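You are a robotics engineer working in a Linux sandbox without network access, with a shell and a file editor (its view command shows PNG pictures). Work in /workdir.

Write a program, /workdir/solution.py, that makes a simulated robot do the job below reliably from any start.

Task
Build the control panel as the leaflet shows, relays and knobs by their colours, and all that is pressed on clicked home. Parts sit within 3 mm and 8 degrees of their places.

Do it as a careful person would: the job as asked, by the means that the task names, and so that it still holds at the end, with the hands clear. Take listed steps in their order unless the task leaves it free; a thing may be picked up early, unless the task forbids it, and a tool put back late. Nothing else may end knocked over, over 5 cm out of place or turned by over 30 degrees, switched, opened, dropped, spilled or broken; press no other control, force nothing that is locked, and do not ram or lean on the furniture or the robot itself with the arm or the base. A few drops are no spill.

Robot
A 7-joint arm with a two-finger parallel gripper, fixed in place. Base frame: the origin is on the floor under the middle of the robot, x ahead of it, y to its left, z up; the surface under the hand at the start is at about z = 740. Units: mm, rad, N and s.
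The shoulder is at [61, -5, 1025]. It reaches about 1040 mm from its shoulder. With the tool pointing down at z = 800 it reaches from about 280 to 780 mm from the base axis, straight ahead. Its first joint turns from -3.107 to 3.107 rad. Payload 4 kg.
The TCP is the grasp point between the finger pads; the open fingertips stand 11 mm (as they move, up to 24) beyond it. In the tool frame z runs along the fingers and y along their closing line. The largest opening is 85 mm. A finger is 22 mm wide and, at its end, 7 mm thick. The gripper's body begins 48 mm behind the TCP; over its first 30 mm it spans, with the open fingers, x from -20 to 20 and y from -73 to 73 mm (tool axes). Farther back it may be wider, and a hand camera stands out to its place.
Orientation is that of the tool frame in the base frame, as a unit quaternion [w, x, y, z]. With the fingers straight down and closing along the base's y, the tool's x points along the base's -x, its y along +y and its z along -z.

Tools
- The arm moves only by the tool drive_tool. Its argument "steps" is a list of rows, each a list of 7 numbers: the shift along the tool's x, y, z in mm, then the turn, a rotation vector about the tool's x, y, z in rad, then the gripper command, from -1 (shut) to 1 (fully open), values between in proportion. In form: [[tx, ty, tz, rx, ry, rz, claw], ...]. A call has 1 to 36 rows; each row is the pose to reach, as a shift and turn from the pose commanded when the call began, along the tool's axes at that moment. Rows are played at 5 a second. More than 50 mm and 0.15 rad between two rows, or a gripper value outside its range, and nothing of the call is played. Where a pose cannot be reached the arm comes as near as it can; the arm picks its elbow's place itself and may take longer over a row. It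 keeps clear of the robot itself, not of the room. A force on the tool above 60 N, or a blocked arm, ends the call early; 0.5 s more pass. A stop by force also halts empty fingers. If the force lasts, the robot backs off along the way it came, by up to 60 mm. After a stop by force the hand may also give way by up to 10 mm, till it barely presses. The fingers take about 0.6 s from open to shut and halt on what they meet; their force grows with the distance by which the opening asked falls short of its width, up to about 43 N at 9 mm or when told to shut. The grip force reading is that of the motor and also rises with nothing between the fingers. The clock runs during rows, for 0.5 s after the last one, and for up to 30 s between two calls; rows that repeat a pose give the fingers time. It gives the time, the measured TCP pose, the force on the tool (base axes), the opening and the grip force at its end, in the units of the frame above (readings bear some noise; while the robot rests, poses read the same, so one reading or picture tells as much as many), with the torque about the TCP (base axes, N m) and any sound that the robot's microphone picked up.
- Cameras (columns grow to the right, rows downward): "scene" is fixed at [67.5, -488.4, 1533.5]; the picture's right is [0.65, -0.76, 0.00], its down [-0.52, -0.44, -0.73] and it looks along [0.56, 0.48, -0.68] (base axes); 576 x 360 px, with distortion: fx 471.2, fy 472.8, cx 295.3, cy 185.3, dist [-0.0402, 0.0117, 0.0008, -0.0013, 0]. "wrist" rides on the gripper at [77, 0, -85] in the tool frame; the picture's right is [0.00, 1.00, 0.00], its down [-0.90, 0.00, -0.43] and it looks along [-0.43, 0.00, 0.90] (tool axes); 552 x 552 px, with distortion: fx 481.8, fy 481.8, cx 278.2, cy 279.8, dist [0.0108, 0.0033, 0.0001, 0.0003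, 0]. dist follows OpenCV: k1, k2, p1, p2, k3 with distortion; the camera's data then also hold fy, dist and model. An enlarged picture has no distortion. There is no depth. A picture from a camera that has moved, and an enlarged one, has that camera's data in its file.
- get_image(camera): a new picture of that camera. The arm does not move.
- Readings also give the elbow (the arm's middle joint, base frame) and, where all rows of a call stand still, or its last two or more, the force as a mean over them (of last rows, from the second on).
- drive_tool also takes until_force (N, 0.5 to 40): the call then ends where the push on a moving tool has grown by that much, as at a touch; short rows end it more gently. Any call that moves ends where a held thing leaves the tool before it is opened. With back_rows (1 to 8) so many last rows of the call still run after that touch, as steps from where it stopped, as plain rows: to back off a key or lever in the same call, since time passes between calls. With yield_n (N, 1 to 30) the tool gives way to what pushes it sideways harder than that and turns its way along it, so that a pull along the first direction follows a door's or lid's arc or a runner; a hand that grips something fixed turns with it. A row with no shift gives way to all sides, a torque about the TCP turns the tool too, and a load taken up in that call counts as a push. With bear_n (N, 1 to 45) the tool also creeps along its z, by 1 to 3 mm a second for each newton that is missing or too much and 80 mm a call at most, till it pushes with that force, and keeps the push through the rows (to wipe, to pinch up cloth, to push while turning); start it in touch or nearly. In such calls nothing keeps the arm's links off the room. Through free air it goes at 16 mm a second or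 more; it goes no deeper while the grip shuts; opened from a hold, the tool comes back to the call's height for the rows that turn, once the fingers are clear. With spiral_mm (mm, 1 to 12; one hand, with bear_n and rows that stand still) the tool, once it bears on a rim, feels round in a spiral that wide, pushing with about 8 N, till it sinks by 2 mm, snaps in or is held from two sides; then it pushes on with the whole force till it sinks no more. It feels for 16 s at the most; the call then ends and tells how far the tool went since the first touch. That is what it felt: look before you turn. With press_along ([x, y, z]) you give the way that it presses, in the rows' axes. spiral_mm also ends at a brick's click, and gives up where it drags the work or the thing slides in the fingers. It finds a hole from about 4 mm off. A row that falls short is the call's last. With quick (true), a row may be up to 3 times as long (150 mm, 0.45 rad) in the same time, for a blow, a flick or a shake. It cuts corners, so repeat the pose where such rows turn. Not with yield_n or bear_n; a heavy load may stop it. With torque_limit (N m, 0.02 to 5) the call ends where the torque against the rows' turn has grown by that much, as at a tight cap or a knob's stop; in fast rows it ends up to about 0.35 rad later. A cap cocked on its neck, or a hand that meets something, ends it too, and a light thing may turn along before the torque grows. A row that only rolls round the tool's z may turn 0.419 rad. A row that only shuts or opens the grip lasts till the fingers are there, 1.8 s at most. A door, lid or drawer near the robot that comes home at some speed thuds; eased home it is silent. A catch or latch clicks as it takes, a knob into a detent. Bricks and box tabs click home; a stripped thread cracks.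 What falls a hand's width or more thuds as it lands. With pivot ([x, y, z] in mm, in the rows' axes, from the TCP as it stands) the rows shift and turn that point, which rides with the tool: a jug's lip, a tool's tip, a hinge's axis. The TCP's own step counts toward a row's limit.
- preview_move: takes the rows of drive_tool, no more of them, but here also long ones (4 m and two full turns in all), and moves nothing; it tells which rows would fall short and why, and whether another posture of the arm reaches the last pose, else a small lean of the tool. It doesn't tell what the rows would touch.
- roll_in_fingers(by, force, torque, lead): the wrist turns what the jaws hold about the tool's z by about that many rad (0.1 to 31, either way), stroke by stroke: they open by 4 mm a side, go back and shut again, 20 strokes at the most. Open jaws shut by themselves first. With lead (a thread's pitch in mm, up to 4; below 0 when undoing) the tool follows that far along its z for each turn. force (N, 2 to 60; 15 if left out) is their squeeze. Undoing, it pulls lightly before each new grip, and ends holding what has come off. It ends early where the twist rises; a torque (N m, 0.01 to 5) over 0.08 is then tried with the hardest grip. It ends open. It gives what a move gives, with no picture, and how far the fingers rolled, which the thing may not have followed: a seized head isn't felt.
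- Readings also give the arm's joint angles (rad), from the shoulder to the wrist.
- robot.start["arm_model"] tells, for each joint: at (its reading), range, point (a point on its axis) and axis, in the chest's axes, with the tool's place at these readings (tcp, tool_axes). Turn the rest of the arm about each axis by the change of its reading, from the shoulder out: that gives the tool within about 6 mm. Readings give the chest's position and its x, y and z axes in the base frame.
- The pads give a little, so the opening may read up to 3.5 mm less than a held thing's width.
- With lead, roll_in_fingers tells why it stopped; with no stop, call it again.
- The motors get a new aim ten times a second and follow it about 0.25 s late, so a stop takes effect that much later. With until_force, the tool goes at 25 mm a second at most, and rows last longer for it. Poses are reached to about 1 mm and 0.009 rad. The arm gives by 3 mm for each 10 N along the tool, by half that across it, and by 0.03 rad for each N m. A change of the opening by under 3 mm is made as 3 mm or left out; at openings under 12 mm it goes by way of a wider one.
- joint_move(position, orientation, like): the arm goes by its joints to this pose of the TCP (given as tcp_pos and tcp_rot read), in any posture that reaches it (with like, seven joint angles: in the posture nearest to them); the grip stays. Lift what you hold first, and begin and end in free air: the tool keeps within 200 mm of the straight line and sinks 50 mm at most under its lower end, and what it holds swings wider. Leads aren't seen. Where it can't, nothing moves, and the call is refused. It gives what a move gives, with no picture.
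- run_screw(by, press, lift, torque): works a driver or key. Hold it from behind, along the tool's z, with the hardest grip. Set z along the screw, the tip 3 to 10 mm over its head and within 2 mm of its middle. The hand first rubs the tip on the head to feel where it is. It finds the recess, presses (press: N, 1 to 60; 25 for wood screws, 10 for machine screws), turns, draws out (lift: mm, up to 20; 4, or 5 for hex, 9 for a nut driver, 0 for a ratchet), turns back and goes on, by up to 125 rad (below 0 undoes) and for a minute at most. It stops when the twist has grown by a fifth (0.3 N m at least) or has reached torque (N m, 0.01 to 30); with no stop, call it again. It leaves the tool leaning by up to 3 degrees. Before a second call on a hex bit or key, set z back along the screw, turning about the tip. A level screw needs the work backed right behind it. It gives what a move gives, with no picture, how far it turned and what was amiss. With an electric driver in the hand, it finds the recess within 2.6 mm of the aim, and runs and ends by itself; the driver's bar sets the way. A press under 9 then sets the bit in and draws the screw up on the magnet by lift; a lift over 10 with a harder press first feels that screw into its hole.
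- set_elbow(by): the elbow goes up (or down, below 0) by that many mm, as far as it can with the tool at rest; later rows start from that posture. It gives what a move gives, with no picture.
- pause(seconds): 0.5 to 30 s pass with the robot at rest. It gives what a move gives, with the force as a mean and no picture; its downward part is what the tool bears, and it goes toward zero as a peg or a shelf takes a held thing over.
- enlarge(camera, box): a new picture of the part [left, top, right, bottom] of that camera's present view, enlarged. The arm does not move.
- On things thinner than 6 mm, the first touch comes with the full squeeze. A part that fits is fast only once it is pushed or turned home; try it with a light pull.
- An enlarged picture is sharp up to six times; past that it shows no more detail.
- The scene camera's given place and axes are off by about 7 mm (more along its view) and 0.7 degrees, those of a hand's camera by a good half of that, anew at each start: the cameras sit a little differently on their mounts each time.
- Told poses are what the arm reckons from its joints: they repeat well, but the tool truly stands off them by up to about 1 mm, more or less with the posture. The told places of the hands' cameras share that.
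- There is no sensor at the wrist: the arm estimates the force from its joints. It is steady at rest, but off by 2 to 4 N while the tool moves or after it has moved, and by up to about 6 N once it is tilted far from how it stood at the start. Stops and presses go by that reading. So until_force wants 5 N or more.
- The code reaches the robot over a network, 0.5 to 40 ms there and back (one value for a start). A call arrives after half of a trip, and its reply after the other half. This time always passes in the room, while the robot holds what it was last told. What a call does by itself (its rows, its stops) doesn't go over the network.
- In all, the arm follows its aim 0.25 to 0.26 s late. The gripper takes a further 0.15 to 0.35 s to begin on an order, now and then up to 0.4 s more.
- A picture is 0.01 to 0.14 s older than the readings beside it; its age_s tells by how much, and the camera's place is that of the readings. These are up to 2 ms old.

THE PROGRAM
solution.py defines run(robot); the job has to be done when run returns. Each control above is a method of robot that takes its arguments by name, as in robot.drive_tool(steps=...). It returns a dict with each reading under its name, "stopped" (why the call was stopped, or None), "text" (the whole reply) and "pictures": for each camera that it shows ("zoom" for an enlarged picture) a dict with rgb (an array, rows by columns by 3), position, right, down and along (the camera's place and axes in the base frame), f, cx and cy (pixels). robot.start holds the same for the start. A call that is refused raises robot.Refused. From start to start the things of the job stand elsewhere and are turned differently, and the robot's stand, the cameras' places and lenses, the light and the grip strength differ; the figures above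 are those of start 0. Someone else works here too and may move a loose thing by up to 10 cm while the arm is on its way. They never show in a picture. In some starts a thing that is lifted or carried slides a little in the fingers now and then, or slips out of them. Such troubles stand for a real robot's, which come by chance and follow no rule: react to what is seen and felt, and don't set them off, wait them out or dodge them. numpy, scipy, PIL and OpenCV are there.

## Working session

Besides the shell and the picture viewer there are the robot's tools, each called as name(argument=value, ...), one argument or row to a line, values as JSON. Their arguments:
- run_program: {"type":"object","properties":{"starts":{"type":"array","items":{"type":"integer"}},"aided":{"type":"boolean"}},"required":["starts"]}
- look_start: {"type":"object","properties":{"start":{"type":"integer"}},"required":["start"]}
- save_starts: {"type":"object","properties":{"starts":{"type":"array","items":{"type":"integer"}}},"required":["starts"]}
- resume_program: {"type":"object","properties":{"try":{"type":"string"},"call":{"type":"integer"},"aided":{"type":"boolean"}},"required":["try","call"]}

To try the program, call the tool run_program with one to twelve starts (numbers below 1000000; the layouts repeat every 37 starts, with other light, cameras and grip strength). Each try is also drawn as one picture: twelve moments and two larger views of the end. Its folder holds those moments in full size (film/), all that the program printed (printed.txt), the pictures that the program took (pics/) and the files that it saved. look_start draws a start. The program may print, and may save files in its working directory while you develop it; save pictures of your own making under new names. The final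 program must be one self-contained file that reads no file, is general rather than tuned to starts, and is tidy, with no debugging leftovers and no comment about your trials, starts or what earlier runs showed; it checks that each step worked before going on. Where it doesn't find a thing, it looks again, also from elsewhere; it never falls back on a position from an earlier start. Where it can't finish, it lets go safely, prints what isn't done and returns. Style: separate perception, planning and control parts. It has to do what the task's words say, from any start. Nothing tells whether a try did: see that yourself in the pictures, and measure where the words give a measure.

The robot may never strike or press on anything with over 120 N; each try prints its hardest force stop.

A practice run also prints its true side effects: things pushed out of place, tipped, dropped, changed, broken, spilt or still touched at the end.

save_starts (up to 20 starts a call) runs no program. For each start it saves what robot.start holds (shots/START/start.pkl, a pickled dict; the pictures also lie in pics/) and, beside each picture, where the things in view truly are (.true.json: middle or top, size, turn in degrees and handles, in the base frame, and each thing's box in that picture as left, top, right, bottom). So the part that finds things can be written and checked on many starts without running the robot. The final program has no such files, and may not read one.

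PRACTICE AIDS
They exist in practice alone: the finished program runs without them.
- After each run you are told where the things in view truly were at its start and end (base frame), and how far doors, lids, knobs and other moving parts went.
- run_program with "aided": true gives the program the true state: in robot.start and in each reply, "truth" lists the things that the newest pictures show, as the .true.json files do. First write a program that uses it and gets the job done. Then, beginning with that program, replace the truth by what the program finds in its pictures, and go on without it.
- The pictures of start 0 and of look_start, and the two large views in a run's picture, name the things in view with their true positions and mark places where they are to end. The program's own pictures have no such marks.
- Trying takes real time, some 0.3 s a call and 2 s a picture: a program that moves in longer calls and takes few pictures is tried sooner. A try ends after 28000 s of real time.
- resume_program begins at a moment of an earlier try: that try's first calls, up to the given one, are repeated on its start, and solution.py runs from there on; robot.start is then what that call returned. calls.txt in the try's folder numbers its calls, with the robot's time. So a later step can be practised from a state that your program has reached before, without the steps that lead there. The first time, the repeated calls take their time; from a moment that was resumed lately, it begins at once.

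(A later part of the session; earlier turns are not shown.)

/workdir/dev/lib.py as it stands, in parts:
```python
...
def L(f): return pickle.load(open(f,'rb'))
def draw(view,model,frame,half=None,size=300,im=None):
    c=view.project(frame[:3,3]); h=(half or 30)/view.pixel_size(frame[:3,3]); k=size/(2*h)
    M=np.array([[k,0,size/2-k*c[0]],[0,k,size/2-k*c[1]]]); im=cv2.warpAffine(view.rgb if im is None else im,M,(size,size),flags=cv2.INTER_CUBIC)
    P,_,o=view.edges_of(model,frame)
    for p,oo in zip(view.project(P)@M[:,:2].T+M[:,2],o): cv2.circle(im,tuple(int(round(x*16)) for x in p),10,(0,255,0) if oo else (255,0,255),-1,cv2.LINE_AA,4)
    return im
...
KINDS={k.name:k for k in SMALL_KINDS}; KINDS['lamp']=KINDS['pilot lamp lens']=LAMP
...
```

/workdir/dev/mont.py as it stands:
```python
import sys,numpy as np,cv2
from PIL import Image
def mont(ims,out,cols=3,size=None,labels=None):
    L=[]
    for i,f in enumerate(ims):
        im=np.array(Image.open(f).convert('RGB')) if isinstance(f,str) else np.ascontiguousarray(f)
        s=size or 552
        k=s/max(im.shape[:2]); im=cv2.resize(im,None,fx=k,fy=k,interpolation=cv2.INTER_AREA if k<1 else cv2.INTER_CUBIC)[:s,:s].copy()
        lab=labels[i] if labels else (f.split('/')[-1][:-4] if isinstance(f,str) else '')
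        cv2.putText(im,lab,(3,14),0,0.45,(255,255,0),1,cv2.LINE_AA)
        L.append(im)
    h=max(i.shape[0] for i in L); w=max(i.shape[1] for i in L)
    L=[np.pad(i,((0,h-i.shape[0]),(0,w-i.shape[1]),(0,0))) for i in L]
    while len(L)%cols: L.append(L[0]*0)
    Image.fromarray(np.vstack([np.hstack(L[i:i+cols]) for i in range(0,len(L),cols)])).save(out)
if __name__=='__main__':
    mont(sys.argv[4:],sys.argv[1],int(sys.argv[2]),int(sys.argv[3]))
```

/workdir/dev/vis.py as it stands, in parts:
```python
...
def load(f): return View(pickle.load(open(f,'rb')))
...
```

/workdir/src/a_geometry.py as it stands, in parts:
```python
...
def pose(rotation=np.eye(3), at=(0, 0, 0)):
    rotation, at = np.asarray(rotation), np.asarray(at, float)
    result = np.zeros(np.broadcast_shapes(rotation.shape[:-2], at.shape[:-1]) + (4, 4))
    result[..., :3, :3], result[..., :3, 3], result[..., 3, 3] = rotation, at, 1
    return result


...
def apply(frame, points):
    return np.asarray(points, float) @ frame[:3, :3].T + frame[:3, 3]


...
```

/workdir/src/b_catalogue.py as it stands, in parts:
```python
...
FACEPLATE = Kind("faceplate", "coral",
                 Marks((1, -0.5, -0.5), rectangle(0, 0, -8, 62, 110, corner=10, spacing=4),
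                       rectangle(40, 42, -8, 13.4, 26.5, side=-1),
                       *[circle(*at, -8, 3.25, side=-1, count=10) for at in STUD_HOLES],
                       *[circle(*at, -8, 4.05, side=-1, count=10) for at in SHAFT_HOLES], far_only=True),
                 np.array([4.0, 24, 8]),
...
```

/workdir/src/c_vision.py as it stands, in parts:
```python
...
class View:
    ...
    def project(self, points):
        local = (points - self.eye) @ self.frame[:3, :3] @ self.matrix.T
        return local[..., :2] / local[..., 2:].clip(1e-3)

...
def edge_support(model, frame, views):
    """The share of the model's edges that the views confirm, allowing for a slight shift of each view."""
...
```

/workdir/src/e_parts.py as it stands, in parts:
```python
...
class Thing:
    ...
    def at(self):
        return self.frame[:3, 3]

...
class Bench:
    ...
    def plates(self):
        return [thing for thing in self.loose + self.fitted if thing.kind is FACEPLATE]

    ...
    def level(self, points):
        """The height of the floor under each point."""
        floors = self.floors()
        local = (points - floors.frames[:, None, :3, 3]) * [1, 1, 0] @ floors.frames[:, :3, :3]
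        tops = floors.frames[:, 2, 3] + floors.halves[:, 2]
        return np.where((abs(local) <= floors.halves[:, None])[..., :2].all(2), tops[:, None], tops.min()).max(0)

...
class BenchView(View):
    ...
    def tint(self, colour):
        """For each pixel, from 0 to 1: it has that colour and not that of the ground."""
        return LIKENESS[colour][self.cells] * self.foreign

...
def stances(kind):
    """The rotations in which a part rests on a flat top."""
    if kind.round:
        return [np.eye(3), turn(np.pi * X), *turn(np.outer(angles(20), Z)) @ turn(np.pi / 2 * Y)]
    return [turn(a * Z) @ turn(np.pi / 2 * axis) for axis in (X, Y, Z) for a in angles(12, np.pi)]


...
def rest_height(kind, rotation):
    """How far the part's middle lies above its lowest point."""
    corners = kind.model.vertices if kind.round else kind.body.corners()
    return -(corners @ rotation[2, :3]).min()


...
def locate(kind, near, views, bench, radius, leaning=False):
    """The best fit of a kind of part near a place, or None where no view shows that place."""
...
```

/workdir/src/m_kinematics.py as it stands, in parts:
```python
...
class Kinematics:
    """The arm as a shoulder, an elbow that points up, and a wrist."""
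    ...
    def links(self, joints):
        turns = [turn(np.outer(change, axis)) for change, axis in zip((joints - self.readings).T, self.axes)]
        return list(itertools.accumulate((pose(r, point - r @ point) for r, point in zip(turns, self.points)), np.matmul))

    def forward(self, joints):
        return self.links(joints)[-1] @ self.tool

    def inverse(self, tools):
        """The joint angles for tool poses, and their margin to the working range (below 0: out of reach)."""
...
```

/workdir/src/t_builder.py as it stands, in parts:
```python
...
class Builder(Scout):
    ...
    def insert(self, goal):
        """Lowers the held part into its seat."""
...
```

run_program(
  starts=[5,1],
)

```text
start 5: the program ran to its end; ended at 226 s after 112 calls; force stops 0; side effects: none; picture: runs/011_start5/film.png
truly, at the start (base frame, mm): spacer pillar middle [492.0, 214.0, 767.0], turned -118.0 degrees; spacer pillar middle [562.0, 498.0, 767.0], turned 91.0 degrees; spacer pillar middle [589.0, 453.0, 767.0], turned 139.0 degrees; spacer pillar middle [458.0, 469.0, 767.0], turned 11.0 degrees; faceplate middle [693.0, 379.0, 769.0], turned -90.0 degrees; blue relay middle [670.0, -45.0, 759.0], turned 78.0 degrees; orange relay middle [711.0, -119.0, 763.0], turned -90.0 degrees; white relay middle [672.0, -146.0, 759.0], turned 8.0 degrees; yellow relay middle [677.0, -201.0, 759.0], turned -171.0 degrees; fuse carrier middle [425.0, 138.0, 748.0], turned -160.0 degrees; fuse carrier middle [503.0, -159.0, 758.0], turned -28.0 degrees; timer module middle [558.0, -266.0, 762.0], turned 20.0 degrees; retaining cap middle [532.0, 233.0, 757.0], turned -33.0 degrees; retaining cap middle [540.0, 414.0, 757.0], turned 27.0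 degrees; retaining cap middle [452.0, 503.0, 757.0], turned -29.0 degrees; retaining cap middle [724.0, 194.0, 757.0], turned -63.0 degrees
truly, at the end (base frame, mm): spacer pillar middle [492.0, 214.0, 767.0], turned -118.0 degrees; spacer pillar middle [562.0, 498.0, 767.0], turned 91.0 degrees; spacer pillar middle [589.0, 453.0, 767.0], turned 139.0 degrees; spacer pillar middle [458.0, 469.0, 767.0], turned 11.0 degrees; faceplate middle [693.0, 379.0, 769.0], turned -90.0 degrees; blue relay middle [670.0, -45.0, 759.0], turned 78.0 degrees; orange relay middle [711.0, -119.0, 763.0], turned -90.0 degrees; white relay middle [672.0, -146.0, 759.0], turned 8.0 degrees; yellow relay middle [677.0, -201.0, 759.0], turned -171.0 degrees; fuse carrier middle [425.0, 138.0, 748.0], turned -160.0 degrees; fuse carrier middle [503.0, -159.0, 758.0], turned -28.0 degrees; timer module middle [558.0, -266.0, 762.0], turned 20.0 degrees; retaining cap middle [532.0, 233.0, 757.0], turned -33.0 degrees; retaining cap middle [540.0, 414.0, 757.0], turned 27.0 degrees; retaining cap middle [452.0, 503.0, 757.0], turned -29.0 degrees; retaining cap middle [724.0, 194.0, 757.0], turned -63.0 degrees
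Traceback (most recent call last):
  File "solution.py", line 1600, in run
    try: _run(_Robot(robot))
         ~~~~^^^^^^^^^^^^^^^
  File "solution.py", line 1525, in run
    builder.install(*todo[0], [kind for kind, _ in todo])
    ~~~~~~~~~~~~~~~^^^^^^^^^^^^^^^^^^^^^^^^^^^^^^^^^^^^^^
  File "solution.py", line 1568, in f
    try: r = fn(*a, **k)
             ~~^^^^^^^^^
  File "solution.py", line 1508, in install
    move = self.plan(self.find(kind, wanted), self.bench.board @ seat)
                     ~~~~~~~~~^^^^^^^^^^^^^^
  File "solution.py", line 1353, in find
    raise Missing(f"no {kind.name} is to be found")
<run_path>.Missing: no orange relay is to be found

cpu 78

start 1: the program ran to its end; ended at 242 s after 124 calls; force stops 0; side effects: none; picture: runs/011_start1/film.png
truly, at the start (base frame, mm): spacer pillar middle [359.0, 67.0, 767.0], turned 58.0 degrees; spacer pillar middle [624.0, 71.0, 757.0], turned -117.0 degrees; spacer pillar middle [592.0, 70.0, 767.0], turned 1.0 degrees; spacer pillar middle [397.0, 387.0, 767.0], turned 14.0 degrees; faceplate middle [543.0, 279.0, 769.0], turned -90.0 degrees; blue relay middle [574.0, -128.0, 759.0], turned -144.0 degrees; orange relay middle [521.0, -253.0, 759.0], turned 53.0 degrees; white relay middle [533.0, -293.0, 759.0], turned 138.0 degrees; yellow relay middle [561.0, -331.0, 763.0], turned -90.0 degrees; fuse carrier middle [574.0, 4.0, 758.0], turned 86.0 degrees; fuse carrier middle [295.0, -243.0, 758.0], turned -94.0 degrees; timer module middle [371.0, -334.0, 762.0], turned -157.0 degrees; retaining cap middle [368.0, 135.0, 757.0], turned 21.0 degrees; retaining cap middle [276.0, -16.0, 747.0], turned 157.0 degrees; retaining cap middle [289.0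, 399.0, 757.0], turned -65.0 degrees; retaining cap middle [393.0, 244.0, 757.0], turned 67.0 degrees
truly, at the end (base frame, mm): spacer pillar middle [359.0, 67.0, 767.0], turned 58.0 degrees; spacer pillar middle [624.0, 71.0, 757.0], turned -117.0 degrees; spacer pillar middle [592.0, 70.0, 767.0], turned 1.0 degrees; faceplate middle [543.0, 279.0, 769.0], turned -90.0 degrees; blue relay middle [574.0, -128.0, 759.0], turned -144.0 degrees; orange relay middle [521.0, -253.0, 759.0], turned 53.0 degrees; white relay middle [533.0, -293.0, 759.0], turned 138.0 degrees; yellow relay middle [561.0, -331.0, 763.0], turned -90.0 degrees; fuse carrier middle [574.0, 4.0, 758.0], turned 86.0 degrees; fuse carrier middle [295.0, -243.0, 758.0], turned -94.0 degrees; timer module middle [371.0, -334.0, 762.0], turned -157.0 degrees; retaining cap middle [368.0, 135.0, 757.0], turned 21.0 degrees; retaining cap middle [276.0, -16.0, 747.0], turned 157.0 degrees; retaining cap middle [393.0, 244.0, 757.0], turned 67.0 degrees; teal knob middle [393.0, -166.0, 759.0], turned -113.0 degrees; purple knob middle [333.0, -208.0, 759.0], turned 174.0 degrees
Traceback (most recent call last):
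  File "solution.py", line 1600, in run
    try: _run(_Robot(robot))
         ~~~~^^^^^^^^^^^^^^^
  File "solution.py", line 1525, in run
    builder.install(*todo[0], [kind for kind, _ in todo])
    ~~~~~~~~~~~~~~~^^^^^^^^^^^^^^^^^^^^^^^^^^^^^^^^^^^^^^
  File "solution.py", line 1568, in f
    try: r = fn(*a, **k)
             ~~^^^^^^^^^
  File "solution.py", line 1508, in install
    move = self.plan(self.find(kind, wanted), self.bench.board @ seat)
                     ~~~~~~~~~^^^^^^^^^^^^^^
  File "solution.py", line 1353, in find
    raise Missing(f"no {kind.name} is to be found")
<run_path>.Missing: no orange relay is to be found

cpu 75
```

```bash
cd /workdir && cut -c1-330 runs/011_start5/log.txt | head -22; grep -c set_e runs/011_start*/moves.txt; grep -B1 set_e runs/011_start1/moves.txt | head -5 | cut -c1-220; wc -l src/*
```

```text
[2 6s] find_marks#1 () -> ([632.  106.4 746.8]r[-0.3 -0.2 -0. ] 0.85) 0.2s
[4 9s] find_marks#2 () -> ([631.5 108.  746.6]r[-0.2  0.  -0. ] 0.85) 0.1s
[6 12s] find_marks#3 () -> ([631.5 104.9 747. ]r[-0.1 -0.1 -0. ] 0.83) 0.1s
[9 17s] find_marks#4 () -> ([634.1 109.  746.5]r[-0.   0.2 -0.1] 0.97) 0.1s
[12 22s] find_marks#5 () -> ([630.4 106.7 747. ]r[-0.3 -0.1  0. ] 0.79) 0.1s
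[14 26s] find_marks#6 () -> ([632.5 110.1 747.9]r[-0.3  0.5  0.1] 0.93) 0.1s
[17 36s] find_marks#7 () -> ([635.8 106.3 747.3]r[ 0.1 -0.   0. ] 0.95) 0.1s
[19 39s] find_marks#8 () -> ([632.8 105.6 746.6]r[-0.1 -0.2 -0. ] 0.87) 0.1s
[19 39s] solve_mount#9 () -> ([ 0.5 -1.7 -4. ]r[-0.1 -0.2 -0.2] [633.  107.2 750.3]r[0.  0.  0.1] 0.71) 0.0s
[22 43s] find_marks#10 () -> ([862.1  85.5 875.6]r[  0.4 -60.    1. ] 1.00) 0.8s
[23 43s] read_colours#11 () -> (orange relay yellow relay blue relay white relay) 0.0s
[24 43s] read_colours#12 () -> (white knob teal knob purple knob) 0.0s
[41 65s] find_marks#14 () -> ([692.9 379.4 771. ]r[-0.2 -0.   0.1] 1.00) 0.1s
[41 65s] find_faceplate#13 () -> <faceplate [692.7 379.4 770.6] z[-0.  0.  1.] 1.00> 0.2s
[41 65s] find_parts#15 () -> (<timer module [ 558.2 -265.7  762.3] z[-0.34  0.94  0.  ] 0.94> <spacer pillar [588.7 453.1 767.2] z[-0.  0.  1.] 0.94> <retaining cap [531.9 233.3 757.8] z[ 0.  0. -1.] 0.98> <spacer pillar [561.6 498.1 767.2] z[ 0.  0. -1.] 0.93> <retaining cap [539.6 414.1 757.8] z[ 0. -0. -1.] 0.96> <purple knob
[45 85s] find_parts#16 () -> () 0.2s
[45 85s] measure#17 (orange relay [ 711.1 -118.7  763.8]) -> <orange relay [ 704.4 -127.9  759.3] z[-0.57  0.82  0.  ] 0.13> 0.5s
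[45 85s] inspect (<orange relay [ 711.1 -118.7  763.8] z[-0.  0.  1.] 0.85>) -> False 0.8s
[62 105s] find_marks#19 () -> ([693.  379.3 770.5]r[-0.2 -0.1  0.1] 1.00) 0.1s
[62 105s] find_faceplate#18 () -> <faceplate [692.9 379.3 770.7] z[-0.  0.  1.] 1.00> 0.2s
[62 105s] find_parts#20 () -> (<spacer pillar [588.6 453.1 767.2] z[-0.  0. -1.] 0.97> <timer module [ 558.3 -265.7  762.3] z[-0.34  0.94  0.  ] 0.92> <spacer pillar [561.9 498.1 767.2] z[ 0.  0. -1.] 0.94> <retaining cap [532.2 233.1 757.8] z[ 0.  0. -1.] 0.97> <purple knob [ 545.  -118.8  759.3] z[-0. -0.  1.] 0.95> <retaining
[66 126s] find_parts#21 () -> () 0.2s
runs/011_start1/moves.txt:24
runs/011_start5/moves.txt:12
1 6s drive 28  [449.2, 5.4, 1004.2] F [1.7, 2.7, -0.9] gap 85.0 q [ 0.35  0.02  0.35  2.05 -0.01  0.75  0.  ] 
2 7s set_e 0 {'by': 150} [449.1, 5.4, 1004.0] F [1.7, 2.8, -0.9] gap 85.0 q [ 0.35  0.02  0.35  2.05 -0.01  0.75  0.  ] out of reach, approached as far as the arm can: row 1
4 10s drive 10  [444.6, 43.5, 933.6] F [0.6, 0.5, 1.6] gap 85.0 q [ 0.9   0.26  0.68  2.08  0.18  0.7  -1.17] 
5 11s set_e 0 {'by': 150} [444.6, 43.5, 933.7] F [0.6, 0.5, 1.5] gap 85.0 q [ 0.9   0.26  0.68  2.08  0.18  0.7  -1.17] out of reach, approached as far as the arm can: row 1
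7 13s drive 9  [432.7, 101.8, 906.9] F [2.0, 1.5, 0.3] gap 85.0 q [ 1.24  0.56  0.65  2.01  0.49  0.84 -1.33] 
  240 src/a_geometry.py
  120 src/b_catalogue.py
  167 src/c_vision.py
   76 src/d_scene.py
  238 src/e_parts.py
   72 src/m_kinematics.py
  215 src/n_planner.py
   74 src/r_arm.py
  152 src/s_scout.py
  174 src/t_builder.py
 1528 total
```

```bash
cd /workdir && cat >> dev/lib.py <<'E'
import io
KINDS['faceplate']=FACEPLATE
def dumps(run):
    f=open(f'/workdir/runs/{run}/dump.pkl','rb')
    while True:
        try: yield pickle.load(f)
        except EOFError: return
def undump(run,b):
    memo={}
    class U(pickle.Unpickler):
        def persistent_load(s,p):
            if p[0]=='kind': return KINDS[p[1]]
            if p[0]=='model': return globals()[p[1]] if p[1].isupper() else KINDS[p[1]].model
            if p[0]=='view':
                pic,a,k=p[2]; v=globals()[p[1]](dict(pic,rgb=np.array(Image.open(f"/workdir/runs/{run}/pics/{pic['file']}.png").convert('RGB'))),*a,**k); v.screens=p[3]; v.file=pic['file']; return v
            if p[2] not in memo: o=memo[p[2]]=object.__new__(globals()[p[1]]); o.__dict__.update(p[3])
            return memo[p[2]]
    return U(io.BytesIO(b)).load()
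def case(run,k):
    for n,name,b in dumps(run):
        if n==k and name!='truth': return undump(run,b)
def fmt(x): return x and f"<{x.kind.name} {x.at.round(1)} z{x.frame[:3,2]} {x.score:.2f}>"
E
cat > /tmp/s.py <<'E'
import sys; sys.path.insert(0,'dev')
exec(open('dev/lib.py').read())
a,k=case('011_start5',17); V=a[2]
print([(v.file,v.white,v.open.mean(),v.plain.mean()) for v in V])
mont([v.rgb for v in V]+[(np.dstack([v.tint('orange'),v.open*.3,v.foreign*.5])*255).astype(np.uint8) for v in V],'view/m.png',4,400)
import re
kin=Kinematics(L('shots/0/start.pkl'))
for l in open('runs/011_start1/moves.txt').readlines()[:40:2]:
    q=np.array(re.search(r'q \[(.*?)\]',l)[1].split(),float); q0=kin.inverse(kin.forward(q[None]))[0]
    e=lambda q: apply(kin.links(q)[3][0],kin.points[3])
    print(q,q0[0],(e(q0)-e(q[None])).round())
E
python /tmp/s.py
```

```text
Traceback (most recent call last):
  File "/tmp/s.py", line 3, in <module>
    a,k=case('011_start5',17); V=a[2]
        ~~~~^^^^^^^^^^^^^^^^^
  File "<string>", line 48, in case
  File "<string>", line 45, in undump
  File "<string>", line 42, in persistent_load
FileNotFoundError: [Errno 2] No such file or directory: '/workdir/runs/011_start5/pics/043_zoom.png'
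```

View /workdir/view/m.png

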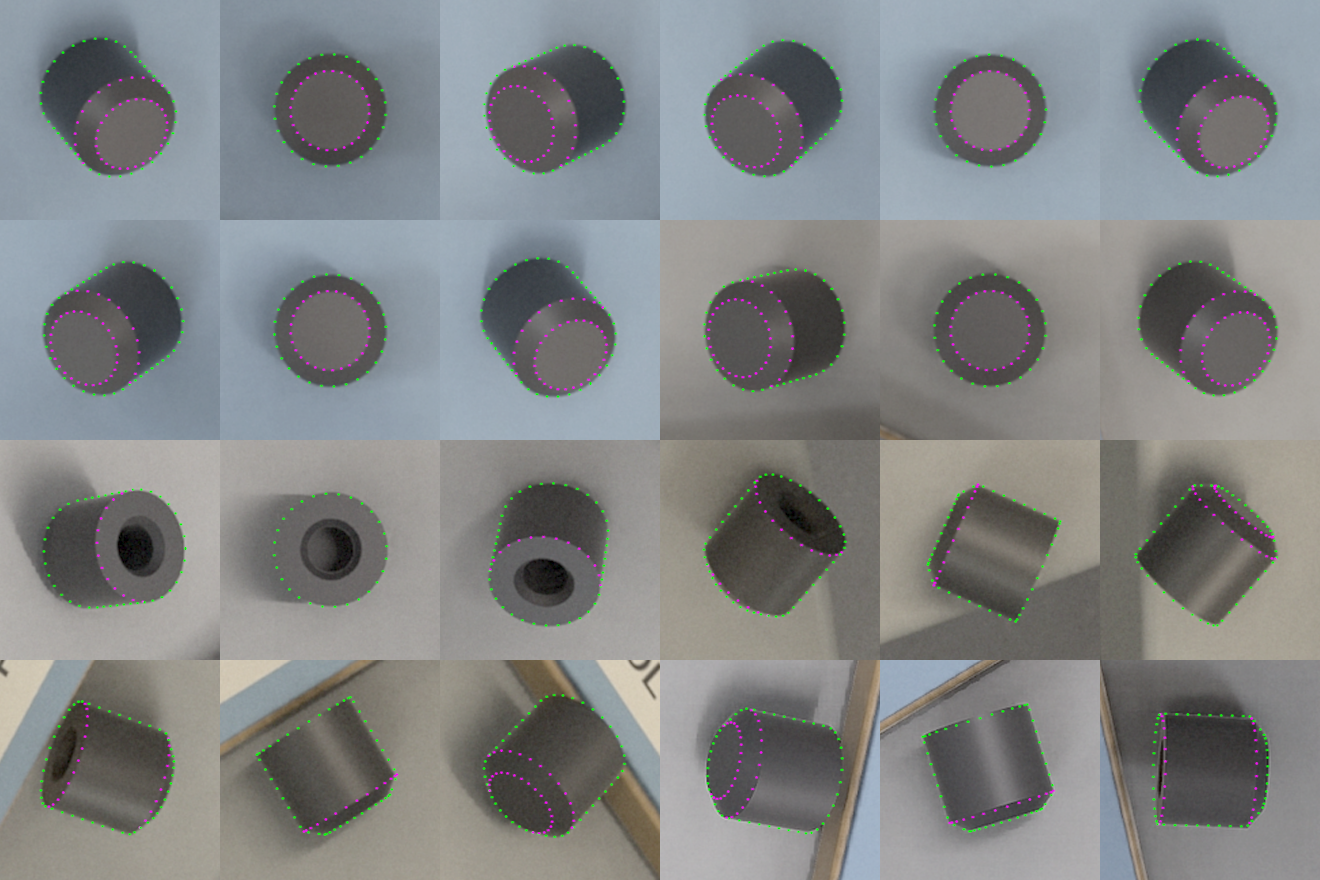

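```bash
cd /workdir && ls runs/011_start5/pics/*.png | xargs -n1 basename | tr '\n' ' '; grep -c -E "enlarge|get_image" runs/011_start5/calls.txt; grep -E "enlarge|get_image" runs/011_start5/calls.txt | cut -d' ' -f1 | tr '\n' ' '
```

```text
000_scene.png 000_wrist.png 003_wrist.png 005_wrist.png 008_wrist.png 012_wrist.png 016_wrist.png 018_wrist.png 022_wrist.png 025_wrist.png 028_wrist.png 029_zoom.png 030_zoom.png 033_wrist.png 035_wrist.png 039_wrist.png 041_wrist.png 043_wrist.png 046_wrist.png 048_wrist.png 050_wrist.png 053_zoom.png 055_zoom.png 059_wrist.png 061_wrist.png 064_wrist.png 066_wrist.png 068_wrist.png 071_wrist.png 073_wrist.png 075_wrist.png 078_zoom.png 080_zoom.png 084_wrist.png 087_wrist.png 089_wrist.png 092_wrist.png 094_wrist.png 097_wrist.png 101_wrist.png 104_wrist.png 107_zoom.png 109_zoom.png 112_wrist.png 115_wrist.png 117_wrist.png 119_wrist.png 121_wrist.png 123_wrist.png 126_wrist.png 128_wrist.png 131_zoom.png 133_zoom.png 51
2 4 6 9 12 14 17 19 22 23 24 26 28 31 33 35 37 39 41 43 45 48 50 52 54 56 58 60 62 64 66 69 72 74 76 78 81 84 87 89 91 94 96 98 100 102 104 106 108 110 112 
```

```bash
cd /workdir && python - <<'E'
p='dev/lib.py'; s=open(p).read()
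s=s.replace('''f"/workdir/runs/{run}/pics/{pic['file']}.png"''','''picfile(run,pic['file'])''')
s+='''
def picfile(run,name):
    n=int(str(name).split('_')[0]); d=f'/workdir/runs/{run}'
    if n==0: return f'{d}/pics/{name}.png'
    calls=[int(l.split()[0]) for l in open(d+'/calls.txt') if 'enlarge' in l or 'get_image' in l]
    fs=sorted((f for f in glob.glob(d+'/pics/*.png') if '/000_' not in f),key=lambda f:int(f.split('/')[-1].split('_')[0]))
    return fs[calls.index(n)]
'''
open(p,'w').write(s)
E
python /tmp/s.py
```

```text
[('043_zoom', array([161.71, 149.78, 130.18], dtype=float32), np.float64(0.9740108433102289), np.float64(0.9740108433102289)), ('045_zoom', array([179.58, 165.32, 146.45], dtype=float32), np.float64(1.0), np.float64(1.0))]
[ 0.35  0.02  0.35  2.05 -0.01  0.75  0.  ] [ 0.01  0.03  0.    2.04  0.    0.75 -0.02] [ 0. -3. -0.]
[ 0.9   0.26  0.68  2.08  0.18  0.7  -1.17] [ 0.35  0.23  0.    2.06  0.43  0.76 -1.44] [ 18. -56.   4.]
[ 1.24  0.56  0.65  2.01  0.49  0.84 -1.33] [ 0.78  0.5   0.    1.99  0.8   1.04 -1.65] [ 67. -74.  15.]
[ 0.59  0.19  0.4   2.11  0.2   0.67 -2.36] [ 0.25  0.19  0.    2.1   0.33  0.69 -2.49] [  6. -26.   1.]
[-0.02  0.38 -0.06  1.74  0.02  1.02 -0.05] [ 0.02  0.38  0.    1.74 -0.01  1.02 -0.03] [-0.  7.  0.]
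[ 0.01  0.38  0.26  1.79 -0.3   1.03 -1.17] [-0.18  0.38 -0.    1.78 -0.19  1.01 -1.28] [ -6. -29.   1.]
[-0.27  0.25 -0.26  1.97 -0.02  0.79  2.42] [-0.06  0.24 -0.    1.98 -0.12  0.79  2.52] [ 1. 22.  1.]
[-0.62 -0.06 -0.12  2.04 -0.89  0.83  2.7 ] [-0.49 -0.06 -0.    2.04 -0.88  0.82  2.69] [-1. -3. -0.]
[-0.68 -0.12  0.04  2.1  -0.34  1.04  1.26] [-0.72 -0.12 -0.    2.1  -0.35  1.04  1.27] [1. 2. 0.]
[ 0.05  0.24 -0.61  1.77 -0.15  0.99  1.01] [ 0.54  0.19  0.    1.79 -0.33  1.03  1.18] [-27.  38.   4.]
[ 0.17  0.5  -0.41  1.36 -0.01  1.05  0.68] [ 0.42  0.46  0.    1.37 -0.26  1.07  0.86] [-24.  44.   6.]
[ 0.06  0.26  0.03  1.69 -0.28  0.97  0.89] [ 0.04  0.26  0.    1.69 -0.27  0.97  0.88] [ 0. -2. -0.]
[-0.5   0.46  0.37  1.42 -0.45  1.11  0.99] [-0.73  0.45 -0.    1.41 -0.25  1.06  0.84] [-30. -31.   3.]
[-0.71  0.64  0.3   1.65 -0.77  1.06  0.95] [-0.9   0.63 -0.    1.64 -0.59  0.96  0.81] [-38. -29.   3.]
[-0.3   0.54  0.18  1.66  0.    0.84  1.65] [-0.42  0.54 -0.    1.66  0.13  0.84  1.54] [-11. -23.   1.]
[-0.88  0.3   0.34  1.64 -0.45  1.26  1.75] [-1.13  0.3  -0.    1.63 -0.35  1.22  1.65] [-29. -13.   1.]
[-0.26  0.2  -0.24  1.77 -0.27  1.32  2.07] [-0.06  0.19 -0.    1.78 -0.31  1.34  2.12] [ 0. 16.  1.]
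[ 0.45  0.44 -0.09  1.43 -0.28  1.37  1.89] [ 0.51  0.44  0.    1.43 -0.32  1.38  1.92] [-5.  9.  0.]
[ 0.13  0.36  0.25  1.54 -0.44  1.18  1.43] [-0.05  0.36 -0.    1.53 -0.34  1.15  1.35] [ -2. -26.   1.]
[-0.19  0.38  0.41  1.53 -0.51  1.23  1.53] [-0.47  0.37 -0.    1.52 -0.35  1.17  1.39] [-21. -38.   2.]
```

View /workdir/view/m.png

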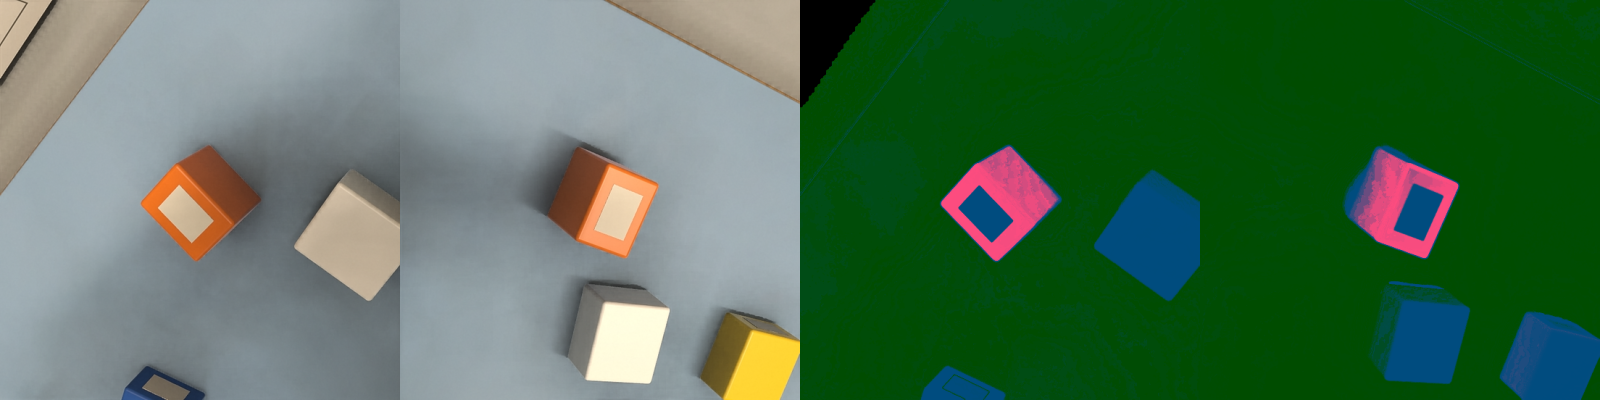

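```bash
cd /workdir && cat > /tmp/s.py <<'E'
import sys; sys.path.insert(0,'dev')
exec(open('dev/lib.py').read())
a,k=case('011_start5',17); V=a[2]; K=a[0]
T=pose(at=a[1])
for v in V: print(v.matrix.ravel(),v.project(a[1]),edge_support(K.model,T,[v]))
print(a[3].level(a[1][None]), [fmt(t) for t in a[3].plates()])
print(fmt(locate(K,a[1],V,a[3],8)), [round(rest_height(K,r),1) for r in stances(K)[::12]])
mont([draw(v,K.model,T) for v in V],'view/m.png',4,300)
E
python /tmp/s.py; sed -n '/^4[0-6] /p' runs/011_start5/moves.txt
```

```text
[1118.2    0.   281.1    0.  1118.2  400.6    0.     0.     1. ] [279.4  277.77] 0.9025978640528793
[1118.2    0.   274.1    0.  1118.2  391.3    0.     0.     1. ] [277.47 277.78] 0.8809564594124719
[750.25] ['<faceplate [692.7 379.4 770.6] z[-0.  0.  1.] 1.00>']
<orange relay [ 704.4 -127.8  759.3] z[ 0.56 -0.83 -0.  ] 0.13> [np.float64(9.0), np.float64(12.0), np.float64(13.5)]
40 65s drive 9  [670.8, -204.9, 1025.5] F [-1.6, -0.8, -0.9] gap 85.2 q [-0.19  0.59  0.23  1.17 -0.13  1.06  0.01] 
42 81s drive 9  [668.3, -147.3, 895.6] F [-0.1, -3.0, -0.2] gap 85.2 q [-0.3   0.73  0.15  1.35 -0.51  0.92 -0.16] 
44 85s drive 15  [679.9, -75.9, 894.6] F [-0.8, -2.2, 0.1] gap 85.2 q [0.15 0.72 0.22 1.39 0.22 0.81 0.33] 
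46 88s drive 11  [481.2, -205.0, 1024.7] F [-0.3, -2.2, -0.6] gap 85.2 q [-0.21  0.18  0.31  1.79 -0.12  0.85  0.18] 
```

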